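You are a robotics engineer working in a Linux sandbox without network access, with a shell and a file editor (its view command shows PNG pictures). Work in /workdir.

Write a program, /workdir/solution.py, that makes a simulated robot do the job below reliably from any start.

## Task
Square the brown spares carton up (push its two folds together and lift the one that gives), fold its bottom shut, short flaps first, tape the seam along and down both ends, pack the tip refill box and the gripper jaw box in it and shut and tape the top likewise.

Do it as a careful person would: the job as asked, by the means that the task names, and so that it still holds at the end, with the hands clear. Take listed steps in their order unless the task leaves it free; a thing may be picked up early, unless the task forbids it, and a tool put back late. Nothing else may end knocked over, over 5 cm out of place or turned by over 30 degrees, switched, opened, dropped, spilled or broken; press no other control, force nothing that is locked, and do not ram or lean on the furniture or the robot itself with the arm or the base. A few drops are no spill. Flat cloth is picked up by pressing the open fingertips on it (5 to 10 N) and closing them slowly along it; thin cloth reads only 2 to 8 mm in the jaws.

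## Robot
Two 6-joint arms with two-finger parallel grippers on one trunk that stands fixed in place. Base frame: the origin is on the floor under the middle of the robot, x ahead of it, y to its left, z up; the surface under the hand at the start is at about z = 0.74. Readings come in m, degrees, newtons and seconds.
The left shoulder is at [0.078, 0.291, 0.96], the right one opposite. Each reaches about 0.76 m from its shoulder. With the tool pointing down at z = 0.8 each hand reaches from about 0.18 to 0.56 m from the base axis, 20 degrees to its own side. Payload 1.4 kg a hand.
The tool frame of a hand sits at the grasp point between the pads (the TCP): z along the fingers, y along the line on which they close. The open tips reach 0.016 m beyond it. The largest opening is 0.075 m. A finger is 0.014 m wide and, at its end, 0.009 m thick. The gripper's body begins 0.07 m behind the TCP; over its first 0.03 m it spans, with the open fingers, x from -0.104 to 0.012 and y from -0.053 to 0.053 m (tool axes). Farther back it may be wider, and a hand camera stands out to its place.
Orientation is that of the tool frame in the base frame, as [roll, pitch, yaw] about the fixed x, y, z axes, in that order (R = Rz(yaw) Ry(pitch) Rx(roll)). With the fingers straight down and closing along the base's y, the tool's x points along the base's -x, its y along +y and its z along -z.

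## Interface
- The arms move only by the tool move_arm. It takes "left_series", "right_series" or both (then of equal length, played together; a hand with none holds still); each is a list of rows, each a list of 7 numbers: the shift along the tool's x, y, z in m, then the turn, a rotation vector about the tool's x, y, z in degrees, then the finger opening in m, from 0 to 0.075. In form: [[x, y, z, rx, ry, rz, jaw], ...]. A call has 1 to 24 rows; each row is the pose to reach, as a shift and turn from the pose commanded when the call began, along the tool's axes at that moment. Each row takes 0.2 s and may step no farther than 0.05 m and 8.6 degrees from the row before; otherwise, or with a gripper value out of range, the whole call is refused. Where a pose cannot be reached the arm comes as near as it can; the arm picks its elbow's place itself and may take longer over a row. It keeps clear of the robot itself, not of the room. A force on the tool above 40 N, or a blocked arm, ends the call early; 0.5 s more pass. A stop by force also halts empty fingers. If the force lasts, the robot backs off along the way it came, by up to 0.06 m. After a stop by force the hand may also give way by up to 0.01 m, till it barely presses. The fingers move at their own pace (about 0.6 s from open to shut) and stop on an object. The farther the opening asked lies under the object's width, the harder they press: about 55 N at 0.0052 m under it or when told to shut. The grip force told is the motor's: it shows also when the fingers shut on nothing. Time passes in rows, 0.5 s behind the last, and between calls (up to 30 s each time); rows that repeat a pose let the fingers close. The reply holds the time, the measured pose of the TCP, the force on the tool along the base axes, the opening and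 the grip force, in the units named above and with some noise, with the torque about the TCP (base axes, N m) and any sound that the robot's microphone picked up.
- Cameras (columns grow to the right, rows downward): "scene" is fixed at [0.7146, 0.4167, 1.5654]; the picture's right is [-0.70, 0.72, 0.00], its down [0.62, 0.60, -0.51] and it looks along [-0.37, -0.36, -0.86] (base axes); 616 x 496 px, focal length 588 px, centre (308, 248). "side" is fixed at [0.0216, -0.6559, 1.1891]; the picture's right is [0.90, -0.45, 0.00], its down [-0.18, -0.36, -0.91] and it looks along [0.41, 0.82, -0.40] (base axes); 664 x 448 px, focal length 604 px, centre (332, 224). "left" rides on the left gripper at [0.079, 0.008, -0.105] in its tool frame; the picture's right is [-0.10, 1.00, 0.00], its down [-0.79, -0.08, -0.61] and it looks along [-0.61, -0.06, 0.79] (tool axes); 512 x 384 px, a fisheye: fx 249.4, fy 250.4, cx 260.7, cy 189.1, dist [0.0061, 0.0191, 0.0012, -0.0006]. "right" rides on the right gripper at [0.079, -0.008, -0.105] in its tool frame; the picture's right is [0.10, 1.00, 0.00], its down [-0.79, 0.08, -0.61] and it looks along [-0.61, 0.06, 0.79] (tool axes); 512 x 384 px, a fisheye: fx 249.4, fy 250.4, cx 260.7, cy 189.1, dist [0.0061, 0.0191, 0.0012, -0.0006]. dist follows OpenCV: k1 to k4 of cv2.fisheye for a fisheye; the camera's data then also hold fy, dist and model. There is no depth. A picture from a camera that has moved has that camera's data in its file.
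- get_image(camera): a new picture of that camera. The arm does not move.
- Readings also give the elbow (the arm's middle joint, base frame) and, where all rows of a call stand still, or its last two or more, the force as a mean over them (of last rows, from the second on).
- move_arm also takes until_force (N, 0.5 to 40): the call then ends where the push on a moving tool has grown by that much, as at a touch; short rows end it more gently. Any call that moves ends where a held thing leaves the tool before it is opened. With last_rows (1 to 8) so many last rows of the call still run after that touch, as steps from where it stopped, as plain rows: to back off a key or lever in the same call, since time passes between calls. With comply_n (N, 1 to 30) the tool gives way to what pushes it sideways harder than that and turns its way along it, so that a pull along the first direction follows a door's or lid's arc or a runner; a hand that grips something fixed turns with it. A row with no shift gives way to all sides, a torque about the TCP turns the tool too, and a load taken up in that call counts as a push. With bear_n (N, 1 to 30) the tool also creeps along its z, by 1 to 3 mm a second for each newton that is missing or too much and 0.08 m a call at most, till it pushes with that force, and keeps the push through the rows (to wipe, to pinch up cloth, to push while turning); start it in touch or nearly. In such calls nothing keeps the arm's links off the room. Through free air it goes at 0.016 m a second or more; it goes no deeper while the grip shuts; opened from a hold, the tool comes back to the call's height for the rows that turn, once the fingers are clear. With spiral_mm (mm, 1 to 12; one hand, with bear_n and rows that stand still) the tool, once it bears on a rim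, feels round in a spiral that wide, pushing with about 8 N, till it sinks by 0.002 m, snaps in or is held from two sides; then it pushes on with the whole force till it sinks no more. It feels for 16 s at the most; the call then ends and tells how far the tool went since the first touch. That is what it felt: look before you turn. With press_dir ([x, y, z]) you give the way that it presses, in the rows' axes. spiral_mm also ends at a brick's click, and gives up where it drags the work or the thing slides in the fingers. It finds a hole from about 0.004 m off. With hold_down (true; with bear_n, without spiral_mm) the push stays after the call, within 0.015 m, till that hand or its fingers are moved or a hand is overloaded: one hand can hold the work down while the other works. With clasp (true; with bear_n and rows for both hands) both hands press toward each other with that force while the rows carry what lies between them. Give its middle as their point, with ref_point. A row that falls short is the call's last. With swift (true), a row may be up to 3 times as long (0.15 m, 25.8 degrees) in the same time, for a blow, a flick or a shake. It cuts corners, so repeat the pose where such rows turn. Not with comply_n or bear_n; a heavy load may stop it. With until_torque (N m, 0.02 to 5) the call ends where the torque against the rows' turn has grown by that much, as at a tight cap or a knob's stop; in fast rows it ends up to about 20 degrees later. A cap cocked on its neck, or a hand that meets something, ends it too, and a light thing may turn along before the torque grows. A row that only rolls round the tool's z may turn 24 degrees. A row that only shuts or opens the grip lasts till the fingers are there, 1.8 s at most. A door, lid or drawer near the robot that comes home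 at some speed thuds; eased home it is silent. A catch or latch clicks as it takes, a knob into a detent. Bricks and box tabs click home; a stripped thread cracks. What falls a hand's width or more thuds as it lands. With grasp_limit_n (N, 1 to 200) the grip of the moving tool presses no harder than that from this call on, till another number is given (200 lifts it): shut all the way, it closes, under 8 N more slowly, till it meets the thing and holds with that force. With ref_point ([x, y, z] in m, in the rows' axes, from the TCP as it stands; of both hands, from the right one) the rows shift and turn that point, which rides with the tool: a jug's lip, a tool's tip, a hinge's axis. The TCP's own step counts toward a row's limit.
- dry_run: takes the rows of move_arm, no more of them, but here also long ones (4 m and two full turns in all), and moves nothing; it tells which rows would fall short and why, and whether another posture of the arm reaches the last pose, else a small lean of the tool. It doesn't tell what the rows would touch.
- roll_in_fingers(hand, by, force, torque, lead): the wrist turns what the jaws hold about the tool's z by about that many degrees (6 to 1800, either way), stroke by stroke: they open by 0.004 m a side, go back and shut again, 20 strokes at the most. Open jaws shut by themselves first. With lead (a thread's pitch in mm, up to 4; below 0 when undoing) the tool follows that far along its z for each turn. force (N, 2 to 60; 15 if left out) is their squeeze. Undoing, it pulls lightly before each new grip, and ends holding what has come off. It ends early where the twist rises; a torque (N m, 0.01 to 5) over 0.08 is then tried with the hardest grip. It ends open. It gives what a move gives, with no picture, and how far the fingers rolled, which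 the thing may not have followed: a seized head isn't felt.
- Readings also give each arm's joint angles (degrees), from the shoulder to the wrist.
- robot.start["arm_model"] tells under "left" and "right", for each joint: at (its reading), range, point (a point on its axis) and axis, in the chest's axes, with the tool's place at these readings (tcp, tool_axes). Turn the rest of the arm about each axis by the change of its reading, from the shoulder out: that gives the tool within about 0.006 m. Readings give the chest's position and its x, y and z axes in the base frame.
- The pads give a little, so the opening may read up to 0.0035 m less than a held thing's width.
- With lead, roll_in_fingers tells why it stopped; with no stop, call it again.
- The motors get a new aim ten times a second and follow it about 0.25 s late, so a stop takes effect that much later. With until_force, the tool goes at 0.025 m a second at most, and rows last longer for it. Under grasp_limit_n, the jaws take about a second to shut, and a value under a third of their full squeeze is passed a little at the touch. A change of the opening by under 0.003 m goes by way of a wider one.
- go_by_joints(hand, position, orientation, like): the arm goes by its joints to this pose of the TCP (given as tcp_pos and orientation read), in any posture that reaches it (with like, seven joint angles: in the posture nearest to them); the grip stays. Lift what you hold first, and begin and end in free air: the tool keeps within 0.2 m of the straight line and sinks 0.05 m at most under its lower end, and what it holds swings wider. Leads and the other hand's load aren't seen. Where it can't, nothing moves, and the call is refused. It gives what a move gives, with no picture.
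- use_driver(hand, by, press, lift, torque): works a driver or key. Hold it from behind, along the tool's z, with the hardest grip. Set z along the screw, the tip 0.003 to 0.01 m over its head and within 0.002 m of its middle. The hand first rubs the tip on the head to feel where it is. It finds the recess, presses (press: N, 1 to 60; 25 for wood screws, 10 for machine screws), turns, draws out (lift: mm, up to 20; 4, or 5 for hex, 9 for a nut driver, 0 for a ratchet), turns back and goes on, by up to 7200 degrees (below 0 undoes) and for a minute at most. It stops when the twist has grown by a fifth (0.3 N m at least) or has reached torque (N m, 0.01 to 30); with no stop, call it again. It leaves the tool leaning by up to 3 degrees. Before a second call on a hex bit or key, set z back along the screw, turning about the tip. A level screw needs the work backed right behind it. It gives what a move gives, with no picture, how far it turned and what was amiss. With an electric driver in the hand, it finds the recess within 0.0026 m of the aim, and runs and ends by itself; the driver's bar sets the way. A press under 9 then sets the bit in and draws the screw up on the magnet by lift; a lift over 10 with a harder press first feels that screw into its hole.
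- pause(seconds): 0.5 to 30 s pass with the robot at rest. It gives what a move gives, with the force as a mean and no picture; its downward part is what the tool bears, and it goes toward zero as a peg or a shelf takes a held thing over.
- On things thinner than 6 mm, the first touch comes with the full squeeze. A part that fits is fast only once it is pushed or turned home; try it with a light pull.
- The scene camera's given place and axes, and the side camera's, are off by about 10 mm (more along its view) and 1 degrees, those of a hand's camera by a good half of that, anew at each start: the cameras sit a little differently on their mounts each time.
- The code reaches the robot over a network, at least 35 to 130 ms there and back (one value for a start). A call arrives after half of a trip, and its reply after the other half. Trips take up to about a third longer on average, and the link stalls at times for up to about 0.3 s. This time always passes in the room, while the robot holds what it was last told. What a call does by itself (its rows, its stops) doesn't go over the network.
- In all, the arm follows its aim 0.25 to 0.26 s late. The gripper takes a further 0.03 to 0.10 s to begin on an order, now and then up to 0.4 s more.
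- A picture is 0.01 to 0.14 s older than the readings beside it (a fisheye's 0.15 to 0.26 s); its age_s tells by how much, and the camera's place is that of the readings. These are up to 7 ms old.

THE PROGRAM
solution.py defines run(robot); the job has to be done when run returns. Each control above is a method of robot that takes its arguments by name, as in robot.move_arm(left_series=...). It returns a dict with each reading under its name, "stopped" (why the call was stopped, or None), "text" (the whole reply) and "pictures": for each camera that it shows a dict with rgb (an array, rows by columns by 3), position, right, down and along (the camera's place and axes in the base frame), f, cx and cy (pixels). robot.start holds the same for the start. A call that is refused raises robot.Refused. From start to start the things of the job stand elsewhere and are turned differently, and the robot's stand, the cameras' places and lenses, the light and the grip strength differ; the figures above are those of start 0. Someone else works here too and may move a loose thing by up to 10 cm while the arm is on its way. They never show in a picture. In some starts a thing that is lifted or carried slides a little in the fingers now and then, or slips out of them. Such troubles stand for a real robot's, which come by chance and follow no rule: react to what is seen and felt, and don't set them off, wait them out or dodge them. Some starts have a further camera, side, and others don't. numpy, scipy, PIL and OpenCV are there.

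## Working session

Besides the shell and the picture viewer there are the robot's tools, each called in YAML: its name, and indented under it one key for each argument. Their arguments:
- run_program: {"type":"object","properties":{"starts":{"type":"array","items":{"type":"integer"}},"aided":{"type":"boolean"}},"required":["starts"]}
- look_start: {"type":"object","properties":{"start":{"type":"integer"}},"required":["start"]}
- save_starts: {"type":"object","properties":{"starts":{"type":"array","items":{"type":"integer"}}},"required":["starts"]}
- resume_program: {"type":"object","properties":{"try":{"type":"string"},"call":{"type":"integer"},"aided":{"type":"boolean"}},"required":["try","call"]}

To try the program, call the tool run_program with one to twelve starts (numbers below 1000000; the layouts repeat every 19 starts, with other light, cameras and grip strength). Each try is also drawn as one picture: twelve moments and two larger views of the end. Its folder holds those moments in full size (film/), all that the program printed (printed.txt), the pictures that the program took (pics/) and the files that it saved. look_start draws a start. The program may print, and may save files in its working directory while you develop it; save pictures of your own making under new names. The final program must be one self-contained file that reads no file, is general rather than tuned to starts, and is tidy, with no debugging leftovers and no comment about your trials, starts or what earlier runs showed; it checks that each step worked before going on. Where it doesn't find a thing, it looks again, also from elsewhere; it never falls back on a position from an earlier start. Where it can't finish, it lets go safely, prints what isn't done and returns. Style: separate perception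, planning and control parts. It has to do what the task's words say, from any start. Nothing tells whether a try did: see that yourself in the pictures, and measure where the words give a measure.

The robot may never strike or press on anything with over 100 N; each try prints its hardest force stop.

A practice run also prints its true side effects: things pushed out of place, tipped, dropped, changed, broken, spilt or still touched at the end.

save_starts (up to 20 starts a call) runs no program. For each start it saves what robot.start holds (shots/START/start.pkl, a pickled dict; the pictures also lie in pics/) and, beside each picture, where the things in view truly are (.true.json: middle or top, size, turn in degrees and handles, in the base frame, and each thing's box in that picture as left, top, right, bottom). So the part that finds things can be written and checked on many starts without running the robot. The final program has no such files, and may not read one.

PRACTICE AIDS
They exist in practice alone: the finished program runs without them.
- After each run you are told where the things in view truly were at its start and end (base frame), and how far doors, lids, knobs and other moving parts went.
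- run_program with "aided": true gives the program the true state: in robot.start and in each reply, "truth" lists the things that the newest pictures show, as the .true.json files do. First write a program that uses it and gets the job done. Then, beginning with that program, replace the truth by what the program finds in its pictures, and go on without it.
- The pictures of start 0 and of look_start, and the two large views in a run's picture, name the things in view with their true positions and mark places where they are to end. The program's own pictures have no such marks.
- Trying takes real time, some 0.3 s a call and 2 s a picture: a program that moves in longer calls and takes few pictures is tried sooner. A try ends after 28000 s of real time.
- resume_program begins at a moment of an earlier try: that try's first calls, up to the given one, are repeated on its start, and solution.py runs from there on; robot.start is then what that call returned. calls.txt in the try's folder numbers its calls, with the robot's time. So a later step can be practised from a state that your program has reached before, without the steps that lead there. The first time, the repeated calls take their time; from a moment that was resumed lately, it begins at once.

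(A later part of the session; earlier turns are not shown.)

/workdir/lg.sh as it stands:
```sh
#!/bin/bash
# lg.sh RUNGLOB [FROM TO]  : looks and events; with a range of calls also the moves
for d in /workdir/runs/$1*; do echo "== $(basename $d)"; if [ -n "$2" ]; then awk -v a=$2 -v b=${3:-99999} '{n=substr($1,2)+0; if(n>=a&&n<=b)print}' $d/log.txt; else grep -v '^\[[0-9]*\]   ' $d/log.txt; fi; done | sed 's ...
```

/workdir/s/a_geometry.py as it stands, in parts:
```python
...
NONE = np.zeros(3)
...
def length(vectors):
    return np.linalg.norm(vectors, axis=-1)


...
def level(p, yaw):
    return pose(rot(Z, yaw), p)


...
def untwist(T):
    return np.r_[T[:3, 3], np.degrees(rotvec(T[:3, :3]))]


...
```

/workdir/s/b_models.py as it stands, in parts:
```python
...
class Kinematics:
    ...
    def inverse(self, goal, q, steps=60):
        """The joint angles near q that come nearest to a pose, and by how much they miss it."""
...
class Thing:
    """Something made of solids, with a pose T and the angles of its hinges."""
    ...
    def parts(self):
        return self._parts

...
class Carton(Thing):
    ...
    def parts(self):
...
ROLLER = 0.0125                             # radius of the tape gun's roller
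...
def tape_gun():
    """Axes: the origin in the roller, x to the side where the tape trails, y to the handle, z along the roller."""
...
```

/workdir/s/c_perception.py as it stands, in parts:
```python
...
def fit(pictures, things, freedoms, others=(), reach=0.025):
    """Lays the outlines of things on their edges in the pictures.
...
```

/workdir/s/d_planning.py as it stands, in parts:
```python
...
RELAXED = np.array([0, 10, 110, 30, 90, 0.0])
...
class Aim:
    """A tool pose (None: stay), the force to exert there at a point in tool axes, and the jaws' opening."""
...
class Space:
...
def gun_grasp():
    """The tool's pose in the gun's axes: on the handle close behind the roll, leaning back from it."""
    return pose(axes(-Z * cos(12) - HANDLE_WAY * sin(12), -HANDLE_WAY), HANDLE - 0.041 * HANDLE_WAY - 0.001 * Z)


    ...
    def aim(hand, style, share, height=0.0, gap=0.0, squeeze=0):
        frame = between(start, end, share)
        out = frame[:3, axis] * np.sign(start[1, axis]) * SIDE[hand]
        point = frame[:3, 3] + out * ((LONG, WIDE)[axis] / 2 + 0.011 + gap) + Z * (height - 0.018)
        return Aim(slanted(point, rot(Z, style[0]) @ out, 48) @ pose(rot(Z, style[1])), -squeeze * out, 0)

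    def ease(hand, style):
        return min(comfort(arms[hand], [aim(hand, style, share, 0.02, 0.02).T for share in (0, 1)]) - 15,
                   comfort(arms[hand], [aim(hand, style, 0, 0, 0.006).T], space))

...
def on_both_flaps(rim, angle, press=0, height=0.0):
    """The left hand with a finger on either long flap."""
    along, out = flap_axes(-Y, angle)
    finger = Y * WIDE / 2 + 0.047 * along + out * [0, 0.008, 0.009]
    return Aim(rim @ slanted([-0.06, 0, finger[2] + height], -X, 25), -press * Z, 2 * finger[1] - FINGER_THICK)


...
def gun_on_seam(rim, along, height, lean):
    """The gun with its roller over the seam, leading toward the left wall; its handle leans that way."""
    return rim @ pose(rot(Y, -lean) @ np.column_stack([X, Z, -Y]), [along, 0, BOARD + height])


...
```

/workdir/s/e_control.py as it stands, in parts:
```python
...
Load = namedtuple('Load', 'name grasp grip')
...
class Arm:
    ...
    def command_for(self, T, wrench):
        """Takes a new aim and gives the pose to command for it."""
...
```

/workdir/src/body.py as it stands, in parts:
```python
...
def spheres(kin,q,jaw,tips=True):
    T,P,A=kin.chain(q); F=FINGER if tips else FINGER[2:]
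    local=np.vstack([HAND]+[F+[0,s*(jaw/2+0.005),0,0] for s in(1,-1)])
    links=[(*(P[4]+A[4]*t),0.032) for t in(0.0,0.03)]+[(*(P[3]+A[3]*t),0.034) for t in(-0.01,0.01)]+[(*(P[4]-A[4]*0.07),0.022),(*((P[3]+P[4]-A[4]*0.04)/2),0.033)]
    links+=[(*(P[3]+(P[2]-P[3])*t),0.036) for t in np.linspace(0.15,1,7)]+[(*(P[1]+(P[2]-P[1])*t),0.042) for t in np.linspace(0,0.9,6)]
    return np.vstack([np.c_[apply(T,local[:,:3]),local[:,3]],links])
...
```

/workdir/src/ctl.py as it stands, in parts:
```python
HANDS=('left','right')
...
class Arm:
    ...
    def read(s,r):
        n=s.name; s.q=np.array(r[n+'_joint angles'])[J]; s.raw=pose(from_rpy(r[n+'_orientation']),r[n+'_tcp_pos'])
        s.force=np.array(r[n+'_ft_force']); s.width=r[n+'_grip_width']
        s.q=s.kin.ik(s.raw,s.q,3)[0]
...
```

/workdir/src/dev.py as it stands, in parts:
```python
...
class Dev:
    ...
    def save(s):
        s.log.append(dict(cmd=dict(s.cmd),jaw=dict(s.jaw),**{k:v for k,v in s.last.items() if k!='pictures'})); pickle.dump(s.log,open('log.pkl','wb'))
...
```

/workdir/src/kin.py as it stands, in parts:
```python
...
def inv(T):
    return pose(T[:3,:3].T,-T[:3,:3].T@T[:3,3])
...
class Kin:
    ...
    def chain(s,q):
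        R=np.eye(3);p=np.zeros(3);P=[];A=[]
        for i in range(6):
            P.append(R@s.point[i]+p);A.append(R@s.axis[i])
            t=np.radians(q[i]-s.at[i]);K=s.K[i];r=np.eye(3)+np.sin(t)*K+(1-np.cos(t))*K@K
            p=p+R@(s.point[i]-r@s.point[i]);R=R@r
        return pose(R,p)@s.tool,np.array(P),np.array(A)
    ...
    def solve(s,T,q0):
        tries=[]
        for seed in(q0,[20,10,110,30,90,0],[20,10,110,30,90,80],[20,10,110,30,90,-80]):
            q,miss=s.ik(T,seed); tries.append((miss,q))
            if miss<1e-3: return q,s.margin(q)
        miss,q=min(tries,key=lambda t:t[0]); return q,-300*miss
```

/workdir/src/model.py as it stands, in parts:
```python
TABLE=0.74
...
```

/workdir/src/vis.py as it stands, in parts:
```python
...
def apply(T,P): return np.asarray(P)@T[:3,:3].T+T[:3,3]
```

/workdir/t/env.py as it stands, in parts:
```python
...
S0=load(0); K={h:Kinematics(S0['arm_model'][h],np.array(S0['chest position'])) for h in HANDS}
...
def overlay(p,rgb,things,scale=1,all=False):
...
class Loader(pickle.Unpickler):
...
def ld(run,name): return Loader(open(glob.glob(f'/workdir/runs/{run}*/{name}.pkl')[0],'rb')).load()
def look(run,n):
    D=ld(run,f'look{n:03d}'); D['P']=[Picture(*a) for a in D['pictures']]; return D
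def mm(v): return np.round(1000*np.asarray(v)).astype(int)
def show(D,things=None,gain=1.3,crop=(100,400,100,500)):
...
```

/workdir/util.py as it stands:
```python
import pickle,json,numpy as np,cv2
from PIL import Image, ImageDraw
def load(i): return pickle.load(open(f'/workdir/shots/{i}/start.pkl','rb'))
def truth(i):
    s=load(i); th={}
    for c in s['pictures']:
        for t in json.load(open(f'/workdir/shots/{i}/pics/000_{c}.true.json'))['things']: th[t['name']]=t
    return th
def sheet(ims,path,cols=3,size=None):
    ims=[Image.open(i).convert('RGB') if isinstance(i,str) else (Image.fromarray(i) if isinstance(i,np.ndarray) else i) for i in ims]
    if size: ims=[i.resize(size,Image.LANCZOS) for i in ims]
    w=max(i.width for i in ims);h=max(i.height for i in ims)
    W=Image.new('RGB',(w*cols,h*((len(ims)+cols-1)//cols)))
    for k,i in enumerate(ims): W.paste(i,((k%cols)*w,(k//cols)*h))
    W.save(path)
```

```bash
cd /workdir; ./lg.sh 058 420 470 | sed 's/<[a-z_]*:[0-9]*//' | cut -c1-220; cat t/station.py; cat t/env.py; cat tmp/x.py; nproc; free -g
```

```text
== 058_start2
[420] L8 find:62 carton seen 243/273 s2.3 2s [425 -27 862] y-32 up1.0 w87 53,107,55,95 0,0,0,0 err [5 -2 1] 0.4 truew87 52,97,52,96 2,0,2,0
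[421] pick:131 r e[-4 1 -4] w50 F[0 1 1] 
[423] L9 confirm:72 tape gun seen 106/118 s2.9 0s [270 -632 769] y-1 err [-3 -3 0] 0.4
[424] pick:134 r e[-9 0 -2] w50 F[0 1 0] 
[425] pick:135 r e[2 0 1] w50 F[0 0 -1] 
[426] pick:135 r e[2 1 1] w50 F[-2 -1 0] 
[427] pick:135 r e[-12 4 -3] w50 F[-1 -1 0] 
[428] pick:136 r e[-9 2 -2] w22 F[0 0 4] 
[429] pick:140 r e[3 -1 1] w22 F[0 -1 -4] 
[430] tape:533 r e[-3 0 1] w22 F[-4 -1 -6] | [420 -25 861] y-33 r0 p0 w87 52,97,52,96
[431] tape:534 r e[-2 2 3] w22 F[2 1 -2] 
[432] view:51 l e[-2 -1 -3] w0 F[-3 0 -2] 
[435] L10 measure_grasp:523 tape gun lost 0s [545 -101 947] y-32 err [8 -1 3] 2.1
[435] L11 find:62 carton seen 124/154 s3.0 1s [424 -29 862] y-33 up1.0 w86 53,109,58,95 0,0,0,0 err [4 -4 1] 0.1 truew87 52,97,52,96 0,0,2,0
[436] approach:232 l e[-2 -4 -1] w69 F[0 0 1] | [420 -25 861] y-33 r-0 p0 w87 52,97,52,96
[437] approach:233 l e[-2 -2 -3] w69 F[1 -1 2] r e[-1 0 -1] w22 F[-2 1 -6] 
[438] approach:233 l e[-2 3 -2] w69 F[-1 0 -2] 
[439] approach:233 l e[1 -2 1] w69 F[0 0 0] r e[-2 1 0] w22 F[-2 0 -6] 
[442] L12 confirm:72 carton seen 54/54 s3.7 1s [421 -21 862] y-32 up1.0 w87 56,109,58,95 0,0,0,0 err [1 4 1] 1.1 truew87 52,97,52,96 2,0,2,0
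[443] tape:540 l e[-8 4 -5] w37 F[-1 0 19] | [417 -24 861] y-33 r-0 p0 w87 90,97,90,96
[445] L13 confirm:72 carton seen 62/62 s3.3 1s [416 -22 862] y-32 up1.0 w87 90,109,90,95 0,0,0,0 err [-2 2 1] 0.9 truew87 90,97,90,96 1,0,0,0
[446] tape:544 r e[2 -3 -3] w22 F[0 0 -3] 
[447] tape:545 r e[4 -2 -4] w22 F[5 -2 -5] 
[448] tape:546 r e[5 -4 -6] w22 F[4 -3 -6] heard: rip 
[449] tape:547 r e[-6 1 -4] w22 F[3 -1 4] heard: rip, rip | [418 -24 861] y-33 r-0 p0 w87 90,97,91,96
[450] tape:550 l e[-7 4 -3] w37 F[-3 0 13] left hand out of reach, approached as far as the arm can: row 3 (row 3: the arm would meet the other arm; short by 0.012 m and 2.0 degrees) 
[453] INTERRUPTED tape:551 a pose was out of reach
[453] tape:551 l e[0 0 0] w37 F[-1 0 13] 
[454] back_off:191 l e[-6 8 -31] w37 F[0 -1 -1] r e[1 1 0] w22 F[-1 1 -5] | [415 -22 861] y-33 r0 p-0 w87 90,97,90,96
[455] view:51 l e[-3 3 -21] w37 F[0 -1 1] 
[459] L14 find:62 carton seen 117/125 s3.3 1s [420 -24 862] y-33 up1.0 w87 91,107,90,95 0,0,0,0 err [4 -2 1] 0.6 truew87 90,97,90,96 1,0,2,0
[460] tape:533 r e[1 -2 -5] w22 F[-3 0 -6] heard: snap 
[461] tape:534 r e[2 -1 -2] w22 F[0 0 -2] 
[462] view:51 l e[-3 1 -3] w37 F[-2 0 -2] 
[465] L15 measure_grasp:523 tape gun lost 0s [547 -105 945] y-32 err [2 3 4] 1.4
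[465] L16 find:62 carton seen 131/140 s3.0 0s [420 -28 862] y-33 up1.0 w86 87,107,89,95 0,0,0,0 err [4 -5 1] 0.2 truew87 90,97,90,96 0,0,2,0
[466] approach:232 l e[0 0 -3] w70 F[1 0 1] 
[467] approach:233 l e[0 1 -3] w70 F[-1 2 0] r e[3 -2 -3] w22 F[3 0 -3] 
[468] approach:233 l e[-3 2 -1] w70 F[-2 2 -1] r e[3 0 -4] w22 F[4 0 -3] 
[469] approach:233 l e[-2 -1 -1] w70 F[2 0 1] r e[0 1 -2] w22 F[4 0 -3] 
exec(open('/workdir/t/env.py').read())
R=Arm('right',S0); L=Arm('left',S0); R.load=Load('g',gun_grasp(),tape_gun().grip); R.jaw=0.022; L.jaw=0
def cmd(A,aim):
    A.q_aim=A.kinematics.solve(aim.T,RELAXED)[0]; A.ways*=0; w=np.r_[aim.force,np.cross(aim.T[:3,:3]@aim.at,aim.force)]; q0=A.q_aim; e=A.kinematics.ease(q0,A.kinematics.inverse(aim.T,q0)[1])
    return A.kinematics.inverse(A.command_for(aim.T,w),q0)[0],q0,e
for x,y,yaw in((0.42,-0.025,-34),(0.405,-0.025,-34),(0.39,-0.025,-34),(0.405,-0.025,-38),(0.39,-0.025,-38),(0.39,0.01,-34),(0.39,0.01,-38),(0.39,-0.05,-30),(0.42,-0.025,-30)):
  print(x,y,yaw)
  for h in(0.105,0.172):
    rim=level([x,y,TABLE+h],yaw); g=gun_grasp(); out=[]
    ql,ql0,el=cmd(L,beside_seam(rim,0.01,0.02,press=15))
    for al,hh,lean,f,u in((0.1215,-0.05,-15,5.5,0),(0.15,0.02,-15,0,0),(-0.105,ROLLER,47,1.5,-7),(-0.132,-0.014,47,0,0),(-0.1215,-0.052,47,-5.5,-1),(-0.1215,-0.052,25,-4,0)):
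        q,q0,e=cmd(R,Aim(gun_on_seam(rim,al,hh,lean)@g,u*Z-f*rim[:3,0],at=inv(g)[:3,3]))
        S=R.kinematics.spheres(q,0.022); out.append(f"e{e:3.0f} st{1000*Space([]).gaps(S[:-6])[0]:4.0f}"+(f" cmd{1000*gap_between(S,L.kinematics.spheres(ql,0)):4.0f} true{1000*gap_between(R.spheres(q0,True),L.spheres(ql0,True)):4.0f}" if al<0 else ''))
    print('  ',round(el),' | '.join(out))
print()
for x,y,yaw in((0.42,-0.025,-34),(0.39,-0.025,-34),(0.39,-0.05,-30),(0.40,-0.04,-32)):
  for h in(0.105,0.172):
    rim=level([x,y,TABLE+h],yaw); g=gun_grasp(); out=[]
    for al,hh,lean,f,u in((-0.105,ROLLER,47,1.5,-7),(-0.132,-0.014,47,0,0),(-0.1215,-0.014,47,-5.5,0),(-0.1215,-0.052,47,-5.5,-1)):
        q,q0,e=cmd(R,Aim(gun_on_seam(rim,al,hh,lean)@g,u*Z-f*rim[:3,0],at=inv(g)[:3,3]))
        for qq in(q,q0):
            S=R.spheres(qq); G=np.array([Space([]).gaps(s[None])[:2] for s in S]); out.append(f'{(1000*G.min(0)).round()} {G.argmin(0)}')
    print(x,y,yaw,h,*out,q0.round())
import sys,glob,pickle,time,json,os; sys.path.insert(0,'/workdir')
for f in sorted(glob.glob('/workdir/s/[a-z]_*.py')): exec(compile(open(f).read(),f,'exec'))
from util import load,truth,sheet
from PIL import Image
np.set_printoptions(precision=1,suppress=True,linewidth=190)
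S0=load(0); K={h:Kinematics(S0['arm_model'][h],np.array(S0['chest position'])) for h in HANDS}
def robot_spheres(r): return np.vstack([K[h].spheres(np.array(r[h+'_joint angles'])[JOINTS],r[h+'_grip_width']) for h in HANDS])
def overlay(p,rgb,things,scale=1,all=False):
    im=cv2.resize(rgb,None,fx=scale,fy=scale,interpolation=cv2.INTER_CUBIC)
    for t in things:
        n,o,c=outline(p,t,[x for x in things if x is not t]); M=marks_of(t)
        if all:
            for q in p.project(M): cv2.circle(im,tuple(np.round((q+.5)*scale-.5).astype(int)),0,(0,255,255),-1)
        if len(n)<1: continue
        m,_=find_edges(p,M[n],o,c,3)
        for q,k in zip(p.project(M[n]),m): cv2.circle(im,tuple(np.round((q+.5)*scale-.5).astype(int)),1,(0,255,0) if abs(k)<1.5 else (255,0,0),-1)
    return im
def true_things(t):
    out={}
    if 'brown spares carton' in t:
        c=t['brown spares carton']; yaw=c['yaw']; yaw=wrapped(yaw+90,180)-90
        if 'brown spares carton right wall' in t: d=np.subtract(t['brown spares carton right wall']['centre'],c['centre']); yaw=np.degrees(np.arctan2(d[1],d[0]))
        out['carton']=Carton().at(level(c['centre'],yaw)@pose(p=[0.07,0,0])@LYING)
    for n,s,c in(('tip refill box',(0.135,0.052,0.042),'yellow'),('gripper jaw box',(0.125,0.05,0.036),'blue')):
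        if n in t: out[n]=Box(n,s,c).at(level(t[n]['centre'],t[n]['yaw']))
    if 'blue tape gun' in t: g=t['blue tape gun']; out['tape gun']=tape_gun().at(level(g['centre'],g['yaw']+82)@pose(p=[-0.031,-0.147,0]))
    if 'leaflet' in t: out['leaflet']=leaflet().at(level(t['leaflet']['centre'],t['leaflet']['yaw']))
    return out

G1=np.ones(3,np.float32)
def err(a,b): d=a.T[:3,3]-b.T[:3,3]; return f"{1000*d[0]:.0f},{1000*d[1]:.0f},{wrapped(yaw_of(a.T)-yaw_of(b.T),a.period):.0f}"
class Loader(pickle.Unpickler):
    def persistent_load(s,n): return globals().get(n)
def ld(run,name): return Loader(open(glob.glob(f'/workdir/runs/{run}*/{name}.pkl')[0],'rb')).load()
def look(run,n):
    D=ld(run,f'look{n:03d}'); D['P']=[Picture(*a) for a in D['pictures']]; return D
def mm(v): return np.round(1000*np.asarray(v)).astype(int)
def show(D,things=None,gain=1.3,crop=(100,400,100,500)):
    things=things or [D['thing']]; r=fit(D['P'],things[:1],[things[0].freedoms()],D['others']); ims=[]
    for p,T in zip(D['P'],r.cameras):
        p=copy.copy(p); p.T=T; im=overlay(p,np.clip(p.rgb*gain,0,255).astype(np.uint8),list(r.things)+things[1:]+list(D['others']))
        if im.shape[0]>400: a,b,c,d=crop; im=cv2.resize(im[a:b,c:d],(512,384))
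        ims.append(im)
    while len(ims)%3 and len(ims)>3: ims.append(ims[0]*0)
    Image.fromarray(np.vstack([np.hstack(ims[i:i+3]) for i in range(0,len(ims),3)])).save('/workdir/tmp/a.png'); return r
LAST=4; RESUME=('057_start2',335); INTS=1
def on_resume(job): job.things[CARTON]=job.carton.folded(left=97,right=97)
2
               total        used        free      shared  buff/cache   available
Mem:               3           0           3           0           0           3
Swap:              0           0           0
```

```bash
cd /workdir; grep -n "def " src/dev3.py; sed -n '/def tape(/,/^def [a-su-z]/p' src/dev3.py | head -90; cat exp25.py | head -60
```

```text
2:def flat_frame(C):
4:def H(A,tilt,sg,du,z,dv=0):
7:def setup(robot,i=1):
12:def at(p,yaw,roll=0): return pose(rot(Z,yaw)@rot(X,-roll),p)
13:def clasp(A,g,N,rho=48,beta=30,jaw=0.05):
16:def both(d,ws,**k): return d.go([w[0] for w in ws],[w[1] for w in ws],**k)
17:def yaw_of(C): return np.degrees(np.arctan2(C.T[1,0],C.T[0,0]))
19:def stand(C):
22:def on_short(S,n,deg,r,tilt=38,off=0.0):
25:def on_long(S,n,deg,r,du,lean,side,off=0.0):
29:def gun_on(S,du,dz,lean):
32:def slant(p,out,tilt,ext=0.010):
35:def long_point(S,n,deg,r,du=0,off=0):
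37:def hold_both(S,deg,du=-0.05,r=0.047,tilt=48,off=0):
40:def turn_to(d,S,S1,depth=0.025,N=5):
41:    def P(S,g,N,dz=0):
45:def flap_push(S,n,deg,N): a=np.radians(deg); return N*(S[:3,:3]@(n*np.cos(a)-Z*np.sin(a)))
49:def see(d,tag='',cam='scene',expect=None):
53:def true_gun(d,g):
58:def gshow(d,g,C,tag=''):
63:def long_flaps(d,C,expect=None):
82:def fetch_gun(d,G):
86:def tape(d,C,g):
88:    def U(du,dz,lean,F=(0,0,0)): return W(gun_on(S,du,dz,lean)@g,S[:3,:3]@F,at=inv(g)[:3,3])
89:    def look(tag,cam='side'): C=see(d,tag,cam); gshow(d,g,C); return C
111:def pinch_turn(d,S,S1):
115:def obst(d,gun=True):
119:def gun_back(d,g):
124:def carry(d,C,S1,walls,N=5):
126:    def one(S,side,g,N,dz,az,rl):
132:        def score(c):
142:def hug(A,half,g,N,rho,beta,side,jaw):
145:def roll(d,C,goal,near=0.01,N=6):
149:    def P(f,a,up,g,N):
156:def splay(d,C):
158:    def P(deg,N=0,dz=0,off=0):
164:def pack(d,C,h,name,size,du,dv,tilt):
175:    def put(v,dz,tl):
184:def short_flaps(d,C,limits=(165,165),start=0):
186:    def P(deg,N=0,off=0):
def tape(d,C,g):
    L,R=d.arm['left'],d.arm['right']; S=shift(stand(C),0.0039*Z); u,v=S[:3,0],S[:3,1]
    def U(du,dz,lean,F=(0,0,0)): return W(gun_on(S,du,dz,lean)@g,S[:3,:3]@F,at=inv(g)[:3,3])
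    def look(tag,cam='side'): C=see(d,tag,cam); gshow(d,g,C); return C
    travel(d,obst(d,False),right=U(0.16,0.03,-15)); d.go(right=U(0.16,0.02,-15),speed=0.04); C=look('ready','scene'); d.pic('left')
    g=inv(true_gun(d,g))@R.T; d.mem['g']=g; print(g[:3].round(4).tolist())
    d.go(right=[U(0.15,-0.02,-15),U(0.145,-0.05,-15)],speed=0.06)
    d.go(right=[U(0.1215,-0.05,-15),U(0.1215,-0.05,-15,[-5.5,0,0])],speed=0.04,hold=3); look('pressed','left')
    d.go(right=U(0.1215,-0.012,-15,[-5.5,0,1]),speed=0.03); look('up','left')
    d.go(right=[U(0.1215,-0.008,-15,[-2,0,1]),U(0.1215,0.02,-15,[0,0,1]),U(0.10,0.02,-15),U(0.098,0.0125,-15,[-1,0,-8])],speed=0.04); look('top','left')
    d.go(right=U(0.03,0.0125,-10,[-1.5,0,-8]),speed=0.04); look('mid','left')
    hold=lambda du,dv,dz,N=0:W(tip(apply(S,[du,dv,0.008+dz]),-Z-0.6*v+0.2*u,rot(Z,-30)@-u,0.012),-N*Z,0)
    d.go(W(L.aim),speed=0.04); d.go([shift(L.aim,0.03*Z-0.01*u),shift(L.aim,0.08*v+0.03*Z-0.03*u)]); d.go(hold(-0.04,0.09,0.025),joints=True)
    K=47
    d.go(right=[U(-0.04,0.0125,18,[-1.5,0,-8]),U(-0.09,0.0125,K,[-1.5,0,-8])],speed=0.04); look('-90','scene')
    d.go([hold(0.01,0.04,0.015),hold(0.01,0.02,0)],speed=0.08); d.go(hold(0.01,0.02,0,15),speed=0.04); d.show('left')
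    d.go(right=[U(-0.105,0.0125,K,[-1.5,0,-7]),U(-0.108,0.0125,K,[-1,0,-1])],speed=0.04); look('end')
    d.go(right=[U(-0.13,0.01,K,[-1,0,0]),U(-0.132,-0.014,K)],speed=0.04); look('round')
    d.go(right=[U(-0.1215,-0.014,K),U(-0.1215,-0.014,K,[5.5,0,0])],speed=0.04,hold=2); look('wall')
    d.go(right=U(-0.1215,-0.052,K,[5.5,0,-1]),speed=0.03); look('down')
    for lean in(38,30,20):
        d.go(right=U(-0.1215,-0.052,lean,[4,0,0]),speed=0.04); snap='snap' in d.log[-1]['text']; look(lean)
        if snap: break
    d.go(right=[U(-0.1215,-0.052,lean),U(-0.14,-0.048,lean)],speed=0.04); look('off')
    return g
def pinch_turn(d,S,S1):
RESUME='027_start1'
def run(robot):
    d=setup(robot); L,R=d.arm['left'],d.arm['right']
    C=see(d,'stand',None); S=stand(C)
    pinch_turn(d,S,at([0.42,-0.025,S[2,3]],-34)); C=see(d,'turned',expect=at([0.42,-0.025,0.861],-30,90))
    C=long_flaps(d,C)
    g=fetch_gun(d,pose(p=np.array([0.38,-0.329,0.769])+[-0.031,-0.147,0]))
    tape(d,C,g)
```

```bash
cd /workdir; ./lg.sh 058 470 520 | sed 's/<[a-z_]*:[0-9]*//' | cut -c1-260; ls runs/058_start2 | head -80; cat t/mock.py
```

```text
== 058_start2
[472] L17 confirm:72 carton seen 35/35 s3.7 1s [415 -19 862] y-31 up1.0 w87 87,107,89,95 0,0,0,0 err [-1 4 1] 1.9 truew87 90,97,90,96 1,0,2,0
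[473] tape:540 l e[-15 8 -5] w38 F[-2 2 21] | [416 -21 861] y-33 r0 p0 w87 90,97,90,96
[475] L18 confirm:72 carton seen 71/71 s3.3 0s [415 -18 862] y-32 up1.0 w87 90,107,90,95 0,0,0,0 err [-1 3 1] 1.2 truew87 90,97,90,96 0,0,0,0
[476] tape:544 r e[1 -1 -3] w22 F[0 1 -4] 
[477] tape:545 r e[4 0 -3] w22 F[5 -2 -5] 
[478] tape:546 r e[4 -2 -7] w22 F[4 -4 -6] heard: rip 
[479] tape:547 r e[-3 2 -4] w22 F[2 -1 4] heard: rip, rip | [416 -21 861] y-33 r0 p0 w87 90,97,91,96
[480] tape:550 l e[-14 8 -4] w38 F[-4 2 13] left hand out of reach, approached as far as the arm can: row 3 (row 3: the arm would meet the other arm; short by 0.012 m and 2.0 degrees) 
[483] INTERRUPTED tape:551 a pose was out of reach
[483] tape:551 l e[0 0 0] w38 F[-3 2 13] 
[483] END 779s cpu 29
calls.txt
film
film.png
log.txt
look001.pkl
look002.pkl
look003.pkl
look004.pkl
look005.pkl
look006.pkl
look007.pkl
look008.pkl
look009.pkl
look010.pkl
look011.pkl
look012.pkl
look013.pkl
look014.pkl
look015.pkl
look016.pkl
look017.pkl
look018.pkl
moves.pkl
pics
printed.txt
solution.py
state0335.pkl
state0359.pkl
state0381.pkl
state0403.pkl
state0420.pkl
state0435.pkl
state0459.pkl
state0465.pkl
exec(open('/workdir/t/env.py').read())
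FOUND=pickle.load(open('/workdir/tmp/found.pkl','rb'))
LOW=[]
class Mock:
    class Refused(Exception): pass
    def __init__(s,i):
        s.start=load(i); s.cur=dict(s.start); s.n=0; s.job=None; s.notes={}; s.pics=0
        s.cmd={h:pose(Rotation.from_euler('xyz',s.start[h+'_orientation'],degrees=True).as_matrix(),s.start[h+'_tcp_pos']) for h in K}
    def note(s,kind,val):
        f=sys._getframe(1); names=[]
        while f:
            if f.f_code.co_filename.endswith('f_job.py') and f.f_code.co_name not in('attempt','run','<lambda>'): names.append(f'{f.f_code.co_name}:{f.f_lineno}')
            f=f.f_back
        k=('<'.join(names[:2]),kind); s.notes[k]=min(s.notes.get(k,9e9),val)
    def move_arm(s,**kw):
        s.cur=dict(s.cur,pictures={},stopped=None,text=''); s.n+=1
        track={h:[(np.array(s.cur[h+'_joint angles'])[JOINTS],s.cur[h+'_grip_width'])] for h in K}
        for h in K:
            rows=kw.get(h+'_series')
            if not rows: continue
            q=track[h][0][0]; P=np.eye(4)
            for r in rows:
                D=twist(np.array(r[:6])); d,a=apart(P,D); P=D
                assert d<=0.05 and a<=8.6
                q,e=K[h].inverse(s.cmd[h]@D,q); track[h].append((q,r[6]))
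                if e>2e-3: s.note(h+' unreachable',-1000*e)
            s.cmd[h]=T=s.cmd[h]@D; w=r[6]; arm=s.job.arms[h]
            if w==0 and 'grasp_limit_n' in kw: w=min((t for t in s.job.others() if t.grip),key=lambda t:length(t.corners().mean(0)-T[:3,3])).grip.width
            elif arm.load: w=arm.load.grip.width
            s.cur.update({h+'_tcp_pos':list(T[:3,3]),h+'_orientation':list(Rotation.from_matrix(T[:3,:3]).as_euler('xyz',degrees=True)),h+'_joint angles':list(np.insert(q,2,0)),h+'_grip_width':w})
            e=K[h].inverse(arm.aim,arm.q_aim)[1]
            if e>2e-3: s.note(h+' aim unreachable',-1000*e)
        held=[a.load.name for a in s.job.arms.values() if a.load]; caller=sys._getframe(3).f_code.co_name
        spaces={t.name:Space(t.solids()) for t in s.job.things.values() if t.name not in held and t.name not in s.job.packed and not(t.grip and t.T[2,3]>0.7 and length((t.T-s.job.carton.T)[:2,3])<0.06) and (t.name!='carton' and t.name not in s.job.doubts or caller=='travel')}
        for i in range(1,max(map(len,track.values()))):
            S={}
            for h in K:
                q,w=track[h][min(i,len(track[h])-1)]; arm=s.job.arms[h]; S[h]=K[h].spheres(q,w)
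                if arm.load: S[h]=np.vstack([placed_spheres(K[h].forward(q)@inv(arm.load.grasp),arm.load.grip.spheres),S[h]])
                if len(track[h])>1:
                    for n,sp in spaces.items():
                        g=sp.gaps(S[h][:-UPPER_ARM])
                        if g[:-3].min()<0.008: s.note(h+' near '+n,1000*g[:-3].min())
                    g=Space([]).gaps(S[h][:-UPPER_ARM])[:2].min()
                    if g<0.005: s.note(h+' near stand',1000*g)
            if caller!='travel' and not s.job.unseen and sys._getframe(3).f_code.co_name not in('pick','put','release','pack','drag') and sys._getframe(4).f_code.co_name not in('pick','put','release','pack','drag') and not held:
                for h in K: LOW.append((sys._getframe(3).f_code.co_name,S[h][S[h][:,2]-S[h][:,3]<0.812]))
            g=gap_between(*S.values())
            if g<0.004: s.note('arms',1000*g)
        s.cur['t']+=0.5+0.2*(max(map(len,track.values()))-1); return s.cur
    def pause(s,seconds): s.cur['t']+=seconds; return s.cur
class Cams:
    def __init__(s,r): s.r=r; s.mounts={'scene':camera_pose(r.start['pictures']['scene'])}
    def take(s,n): s.r.pics+=1
def layout(i):
    T=true_things(truth(i))
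    for n,t in(('carton',Carton()),('leaflet',leaflet()),('tape gun',tape_gun()),(REFILLS,Box(REFILLS,(0.135,0.052,0.042),'yellow')),(JAWS,Box(JAWS,(0.125,0.05,0.036),'blue'))):
        if n not in T:
            if FOUND[i,n][0,3]<2: T[n]=t.at(FOUND[i,n])
            else: print('no',n)
    return T
def locate(pictures,guesses,*a): return guesses[0],'seen'
_route=route
def route(*a,**k):
    r=_route(*a,**k)
    if r[0]>0.005: M.note('route lack '+a[0].name,-1000*r[0])
    return r
class MockJob(Job):
    def __init__(s,robot):
        _Job.__init__(s,robot); robot.job=s; s.cameras=Cams(robot)
    def calibrate(s):
        s.things[CARTON]=carton=TT[CARTON]; s.find(CARTON); space=s.space()
        for hand,arm in s.arms.items():
            s.rig.travel(space,**{OTHER[hand]:at_rest(OTHER[hand])}); P=calibration_poses(arm,s.arms[OTHER[hand]],carton.T[:3,3],space)
            if len(P)<9: M.note('few views',len(P))
            for T in P: s.rig.travel(space,**{hand:T})
    def survey(s):
        for x,y in((0.4,0.42),(0.6,0.18)):
            if len(s.view({hand:(x,y*SIDE[hand],TABLE) for hand in HANDS}))<3: M.note('no survey view',x)
        s.things.update(TT); s.unseen=[]
    def shift(s,name,*a):
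        b=s.things[name]; _Job.shift(s,name,*a); print(' shift',name,err(s.things[name],b),end=';')
    def push_folds(s):
        s.things[CARTON]=s.carton.laid(s.carton.footing(),11); _Job.push_folds(s)
    def attempt(s,step): return step()
_Job=Job; Job=MockJob
for i in map(int,sys.argv[1].split(',')):
    M=Mock(i); TT=layout(i); t0=time.time(); print('==',i,end=' ')
    try: run(M)
    finally:
        print(f'   calls {M.n} pics {M.pics} t {M.cur["t"]:.0f} cpu {time.time()-t0:.0f} gun {err(M.job.things[GUN],TT[GUN])} place {M.job.carton.T[:2,3].round(3).tolist()}')
        for (w,k),v in M.notes.items(): print('  ',w,k,round(v))
pickle.dump(LOW,open('/workdir/tmp/low.pkl','wb'))
```

```bash
cd /workdir; export OMP_NUM_THREADS=1; cat > t/a.py <<'E'
exec(open('/workdir/t/env.py').read())
R=Arm('right',S0); L=Arm('left',S0); R.load=Load('g',gun_grasp(),tape_gun().grip); R.jaw=0.022; L.jaw=0.037
def cmd(A,aim):
    A.q_aim=A.kinematics.solve(aim.T,RELAXED)[0]; A.ways*=0; w=np.r_[aim.force,np.cross(aim.T[:3,:3]@aim.at,aim.force)]; q0=A.q_aim; e=A.kinematics.ease(q0,A.kinematics.inverse(aim.T,q0)[1])
    return A.kinematics.inverse(A.command_for(aim.T,w),q0)[0],q0,e
def gp(a,b):
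    G=length(a[:,None,:3]-b[None,:,:3])-a[:,3:]-b[:,3]; i,j=np.unravel_index(G.argmin(),G.shape); return f'{1000*G.min():.0f}({len(a)-i},{len(b)-j})'
g=gun_grasp()
for h in (0.172,):
  rim=level([0.416,-0.024,TABLE+h],-33)
  for al,lean in((0.03,-8),(0.05,-8),(0.03,-15),(0.06,-15)):
    q,q0,e=cmd(R,Aim(gun_on_seam(rim,al,ROLLER,lean)@g,-8*Z-1.5*rim[:3,0],at=inv(g)[:3,3]))
    for P in(15,0):
        ql,ql0,el=cmd(L,on_both_flaps(rim,90,P))
        print(al,lean,P,gp(K['left'].spheres(ql,0.037),K['right'].spheres(q,0.022)),gp(K['left'].spheres(ql0,0.037),K['right'].spheres(q0,0.022)),ql0,q0)
for n,q in(('l',ql0),('r',q0)):
    T,P,A=K['left' if n=='l' else 'right'].chain(q); print(n,mm(T[:3,3]),mm(P).tolist())
E
python3 t/a.py; grep -n "45[0-3]" runs/058_start2/calls.txt | cut -c1-400; ls runs/058_start2/film
```

```text
0.03 -8 15 36(18,77) 32(18,29) [44.6 19.6 93.7 42.1 94.9 10.5] [ 19.4   0.7 105.3  -1.   53.3  -8.7]
0.03 -8 0 26(18,34) 32(18,29) [44.6 19.6 93.7 42.1 94.9 10.5] [ 19.4   0.7 105.3  -1.   53.3  -8.7]
0.05 -8 15 53(18,29) 47(18,29) [44.6 19.6 93.7 42.1 94.9 10.5] [ 16.9   3.5 102.3  -0.2  50.8  -9.5]
0.05 -8 0 40(18,34) 47(18,29) [44.6 19.6 93.7 42.1 94.9 10.5] [ 16.9   3.5 102.3  -0.2  50.8  -9.5]
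0.03 -15 15 58(18,29) 51(18,29) [44.6 19.6 93.7 42.1 94.9 10.5] [ 15.4   5.3 101.5  -0.7  48.   -3.4]
0.03 -15 0 47(18,34) 51(18,29) [44.6 19.6 93.7 42.1 94.9 10.5] [ 15.4   5.3 101.5  -0.7  48.   -3.4]
0.06 -15 15 81(18,29) 77(18,29) [44.6 19.6 93.7 42.1 94.9 10.5] [12.1  9.9 96.1  1.1 44.8 -4.7]
0.06 -15 0 73(18,34) 77(18,29) [44.6 19.6 93.7 42.1 94.9 10.5] [12.1  9.9 96.1  1.1 44.8 -4.7]
l [362  11 930] [[60, 300, 919], [74, 286, 960], [137, 224, 1209], [315, 49, 1167], [362, 2, 1116], [349, 19, 1067]]
r [ 515  -85 1112] [[60, -300, 919], [80, -296, 960], [124, -286, 1220], [370, -233, 1211], [451, -216, 1227], [458, -189, 1182]]
268:268 450.6 s pause
269:269 451.6 s move_arm
270:270 453.5 s move_arm
450:450 735.8 s move_arm
451:451 736.6 s move_arm
452:452 737.5 s go_by_joints
453:453 738.9 s move_arm
00_492s.png
01_548s.png
02_565s.png
03_598s.png
04_629s.png
05_668s.png
06_687s.png
07_711s.png
08_722s.png
09_753s.png
10_760s.png
11_779s.png
```

```bash
cd /workdir; export OMP_NUM_THREADS=1; cat > t/a.py <<'E'
exec(open('/workdir/t/env.py').read())
D=look('058',10); r=show(D); print(r.found,r.expected,r.scatter, untwist(inv(D['true'].T)@r.things[0].T)*[1e3,1e3,1e3,1,1,1])
E
python3 t/a.py
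```

```text
[38] [94.] 0.0031768017630953724 [ 2.2 -1.1 16.8 -0.3 -1.3  1.9]
```

View /workdir/tmp/a.png

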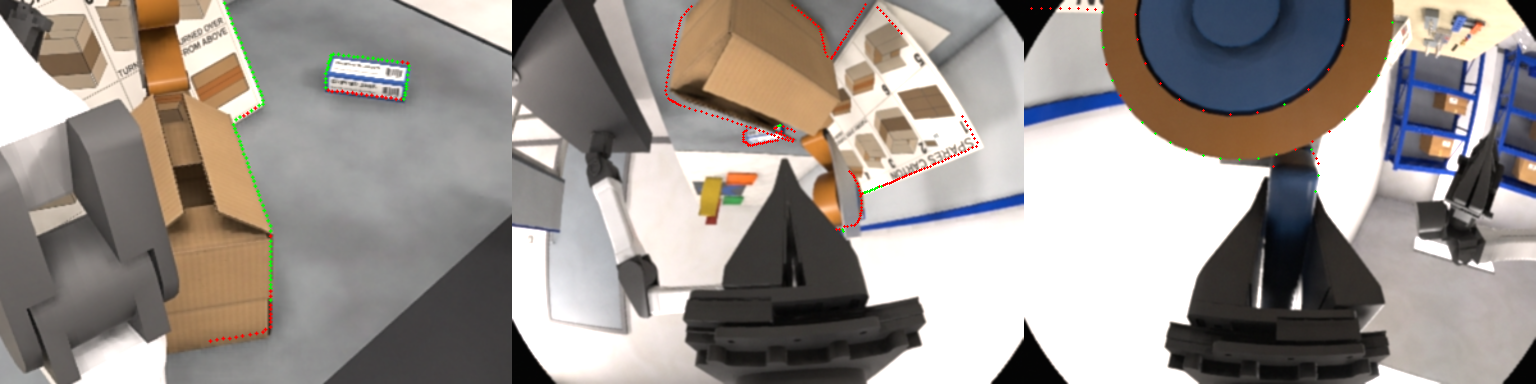

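```bash
cd /workdir; export OMP_NUM_THREADS=1; cat > t/a.py <<'E'
exec(open('/workdir/t/env.py').read())
IN_FINGERS={'x':0.012,'y':0.0015,'z':0.007,'roll':1,'pitch':3,'yaw':1}
ims=[]
for n,st in((10,435),(15,465)):
    D=look('058',n); job=ld('058',f'state{st:04d}')[2]; mount=job.cameras.mounts['right']; arm=job.arms['right']
    p=copy.copy(D['P'][-1]); tool=p.T@inv(mount); p.T=mount; p.slack=np.repeat((0.001,0.2),3); g=gun_grasp()
    held=Thing('g',[(s,inv(g)@T) for s,T in tape_gun().parts()]); held.resting=False
    r=fit([p],[held],[IN_FINGERS],reach=0.015); print(r.found,r.expected,untwist(r.things[0].T)*[1e3,1e3,1e3,1,1,1],'true',untwist(inv(tool)@D['true'].T@g)*[1e3,1e3,1e3,1,1,1])
    print(' roller est/true',mm(apply(r.things[0].T@inv(g),NONE)),mm(apply(inv(tool)@D['true'].T,NONE)),mm(apply(inv(g),NONE)))
    p.T=r.cameras[0]; ims.append(overlay(p,np.clip(p.rgb*1.2,0,255).astype(np.uint8),r.things,2,True)[:560,100:850])
    print(p.hue[60,200],p.saturation[60,200],p.brightness[60,200])
Image.fromarray(np.hstack(ims)).save('/workdir/tmp/a.png')
E
python3 t/a.py
```

```text
[30] [48.] [ 5.1 -0.  -4.  -1.1  0.6 -0.4] true [ 1.1 -3.8 12.4 -0.3  0.1  1.5]
 roller est/true [191  31  30] [186  33  48] [186  32  36]
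-128.82318 0.41900954 65.05515
[27] [50.] [ 5.3 -0.4 -6.7 -0.3 -1.8 -0.3] true [ 1.6 -5.  12.6  0.1  0.2 -0.2]
 roller est/true [190  30  35] [188  26  49] [186  32  36]
-131.70465 0.42290574 68.745575
```

View /workdir/tmp/a.png

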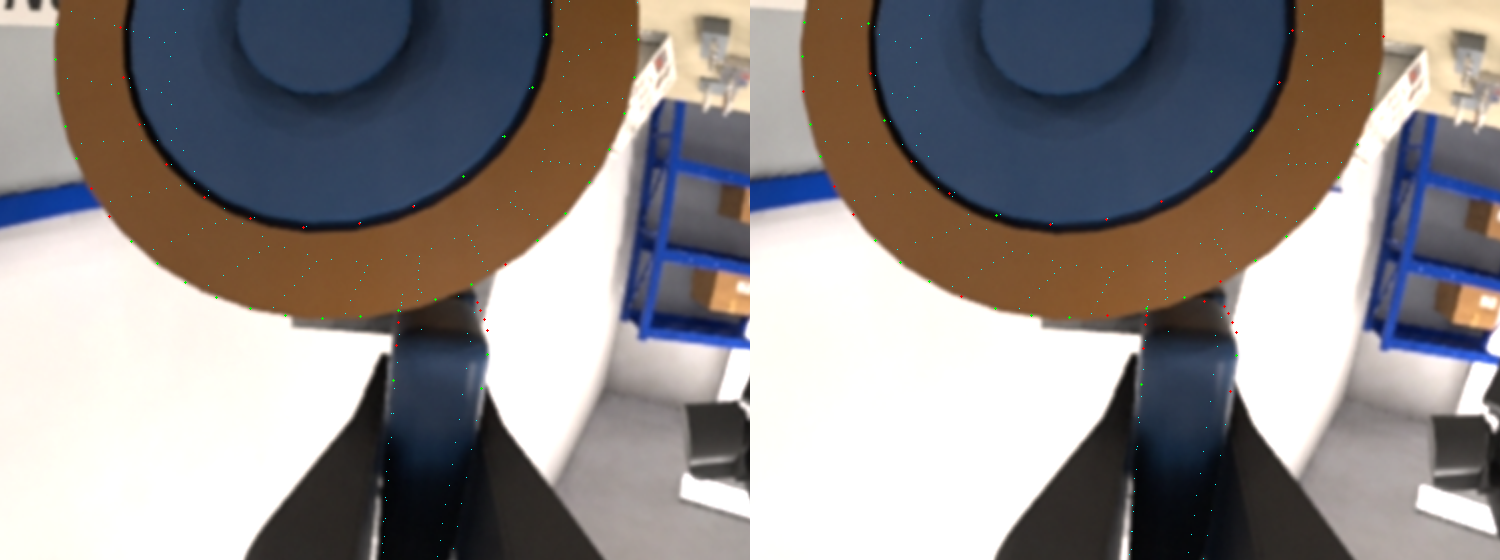

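```bash
cd /workdir; export OMP_NUM_THREADS=1; cat > t/a.py <<'E'
exec(open('/workdir/t/env.py').read())
np.set_printoptions(precision=2,suppress=True,linewidth=190)
M=ld('058','moves')
for m in M:
    if 421<=m['n']<=428 or 436<=m['n']<=439 and m['h']=='left': print(m['n'],m['h'][0],'miss',m['aim']-m['q'],'ways',m['ways'],'trim',m['trim'],m['q'].round())
import glob
for run in sorted(glob.glob('/workdir/runs/05[4-8]*/moves.pkl')):
    M=Loader(open(run,'rb')).load()
    for h in HANDS:
        R=[m for m in M if m['h']==h and not m['load'] and not m['wrench'].any() and any(k in m['w'] for k in('view','approach:232','approach:233','calibrate','pick:13'))]
        if len(R)<8: continue
        out=[]
        for j in range(6):
            d=[(m['ways'][j],(m['aim']-m['q'])[j]+m['trim'][j]) for m in R if abs(m['ways'][j])>0.99]
            w,e=np.array(d).T; A=np.c_[w,np.ones(len(w))]; c=np.linalg.lstsq(A,e,rcond=None)[0]; out.append(f'{c[0]:5.2f} {c[1]:5.2f} s{np.std(e-A@c):.2f}')
        print(run[14:24],h[0],len(R),' | '.join(out))
E
python3 t/a.py
```

```text
421 r miss [-0.36 -0.49 -0.66  0.61 -0.4  -2.04] ways [-1.  1.  1. -1.  1. -1.] trim [0. 0. 0. 0. 0. 0.] [ -16.    4.  144.   28.  101. -112.]
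424 r miss [ 0.14 -0.16 -0.69 -0.47 -0.5  -0.6 ] ways [-1.   1.   1.  -1.   1.  -0.3] trim [0. 0. 0. 0. 0. 0.] [ -17.   16.  150.   11.  102. -113.]
425 r miss [-0.04  0.21 -0.23  0.92  0.15 -1.24] ways [ 1. -1. -1. -1. -1. -1.] trim [ 0.    0.    0.   -0.33  0.    0.  ] [ -17.   16.  149.    9.  101. -112.]
426 r miss [-0.08  0.25  0.23 -0.14  0.55 -1.24] ways [ 1.  1. -1.  1. -1. -1.] trim [ 0.    0.   -0.16  0.    0.   -0.87] [ -17.   15.  149.   11.  100. -112.]
427 r miss [-0.03  0.06 -0.81 -1.16  0.09 -1.18] ways [ 1.  1.  1.  1.  1. -1.] trim [ 0.    0.17  0.    0.    0.   -1.73] [ -17.   16.  150.   12.  101. -113.]
428 r miss [-0.35  0.15 -0.94 -0.41 -0.46 -1.04] ways [ 1.  1.  1.  1.  1. -1.] trim [ 0.    0.17  0.    0.    0.   -1.73] [ -16.   16.  150.   11.  101. -113.]
436 l miss [-0.55 -0.13 -0.13  0.41 -0.23 -0.63] ways [ 1.  1.  1. -1.  1.  1.] trim [0. 0. 0. 0. 0. 0.] [45. 21. 79. 56. 95. 11.]
437 l miss [-0.55 -0.24 -0.34  0.2  -0.54 -0.19] ways [-1.  1.  1.  1.  1. -1.] trim [0. 0. 0. 0. 0. 0.] [45. 21. 79. 56. 95. 11.]
438 l miss [-0.05 -0.15  0.06 -0.94 -0.29  0.49] ways [-1. -1. -1.  1. -1. -1.] trim [-0.38  0.    0.    0.    0.    0.  ] [44. 21. 78. 57. 95. 10.]
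439 l miss [ 0.04 -0.12  0.3   0.21  0.39  0.48] ways [-1. -1. -1. -1. -1. -1.] trim [-0.38  0.    0.    0.    0.    0.  ] [44. 21. 78. 56. 94. 10.]
057_start2 l 10 -0.27 -0.50 s0.13 | -0.34  0.17 s0.24 | -0.00 -0.36 s0.28 | -0.12  0.06 s0.44 |  0.22 -0.00 s0.61 | -0.15 -0.11 s0.60
057_start2 r 8  0.13  0.04 s0.12 | -0.35 -0.09 s0.39 | -0.01 -0.14 s0.24 | -0.22  0.06 s0.18 | -0.07 -0.14 s0.25 | -0.59 -0.11 s0.20
058_start2 l 30  0.05 -0.13 s0.18 |  0.00 -0.18 s0.50 | -0.02 -0.20 s0.34 | -0.17 -0.16 s0.57 | -0.07 -0.11 s0.31 | -0.11 -0.08 s0.64
058_start2 r 25  0.04  0.06 s0.20 | -0.25  0.10 s0.26 | -0.14 -0.21 s0.27 | -0.26 -0.17 s0.39 | -0.36  0.02 s0.31 | -0.04 -0.52 s1.06
```

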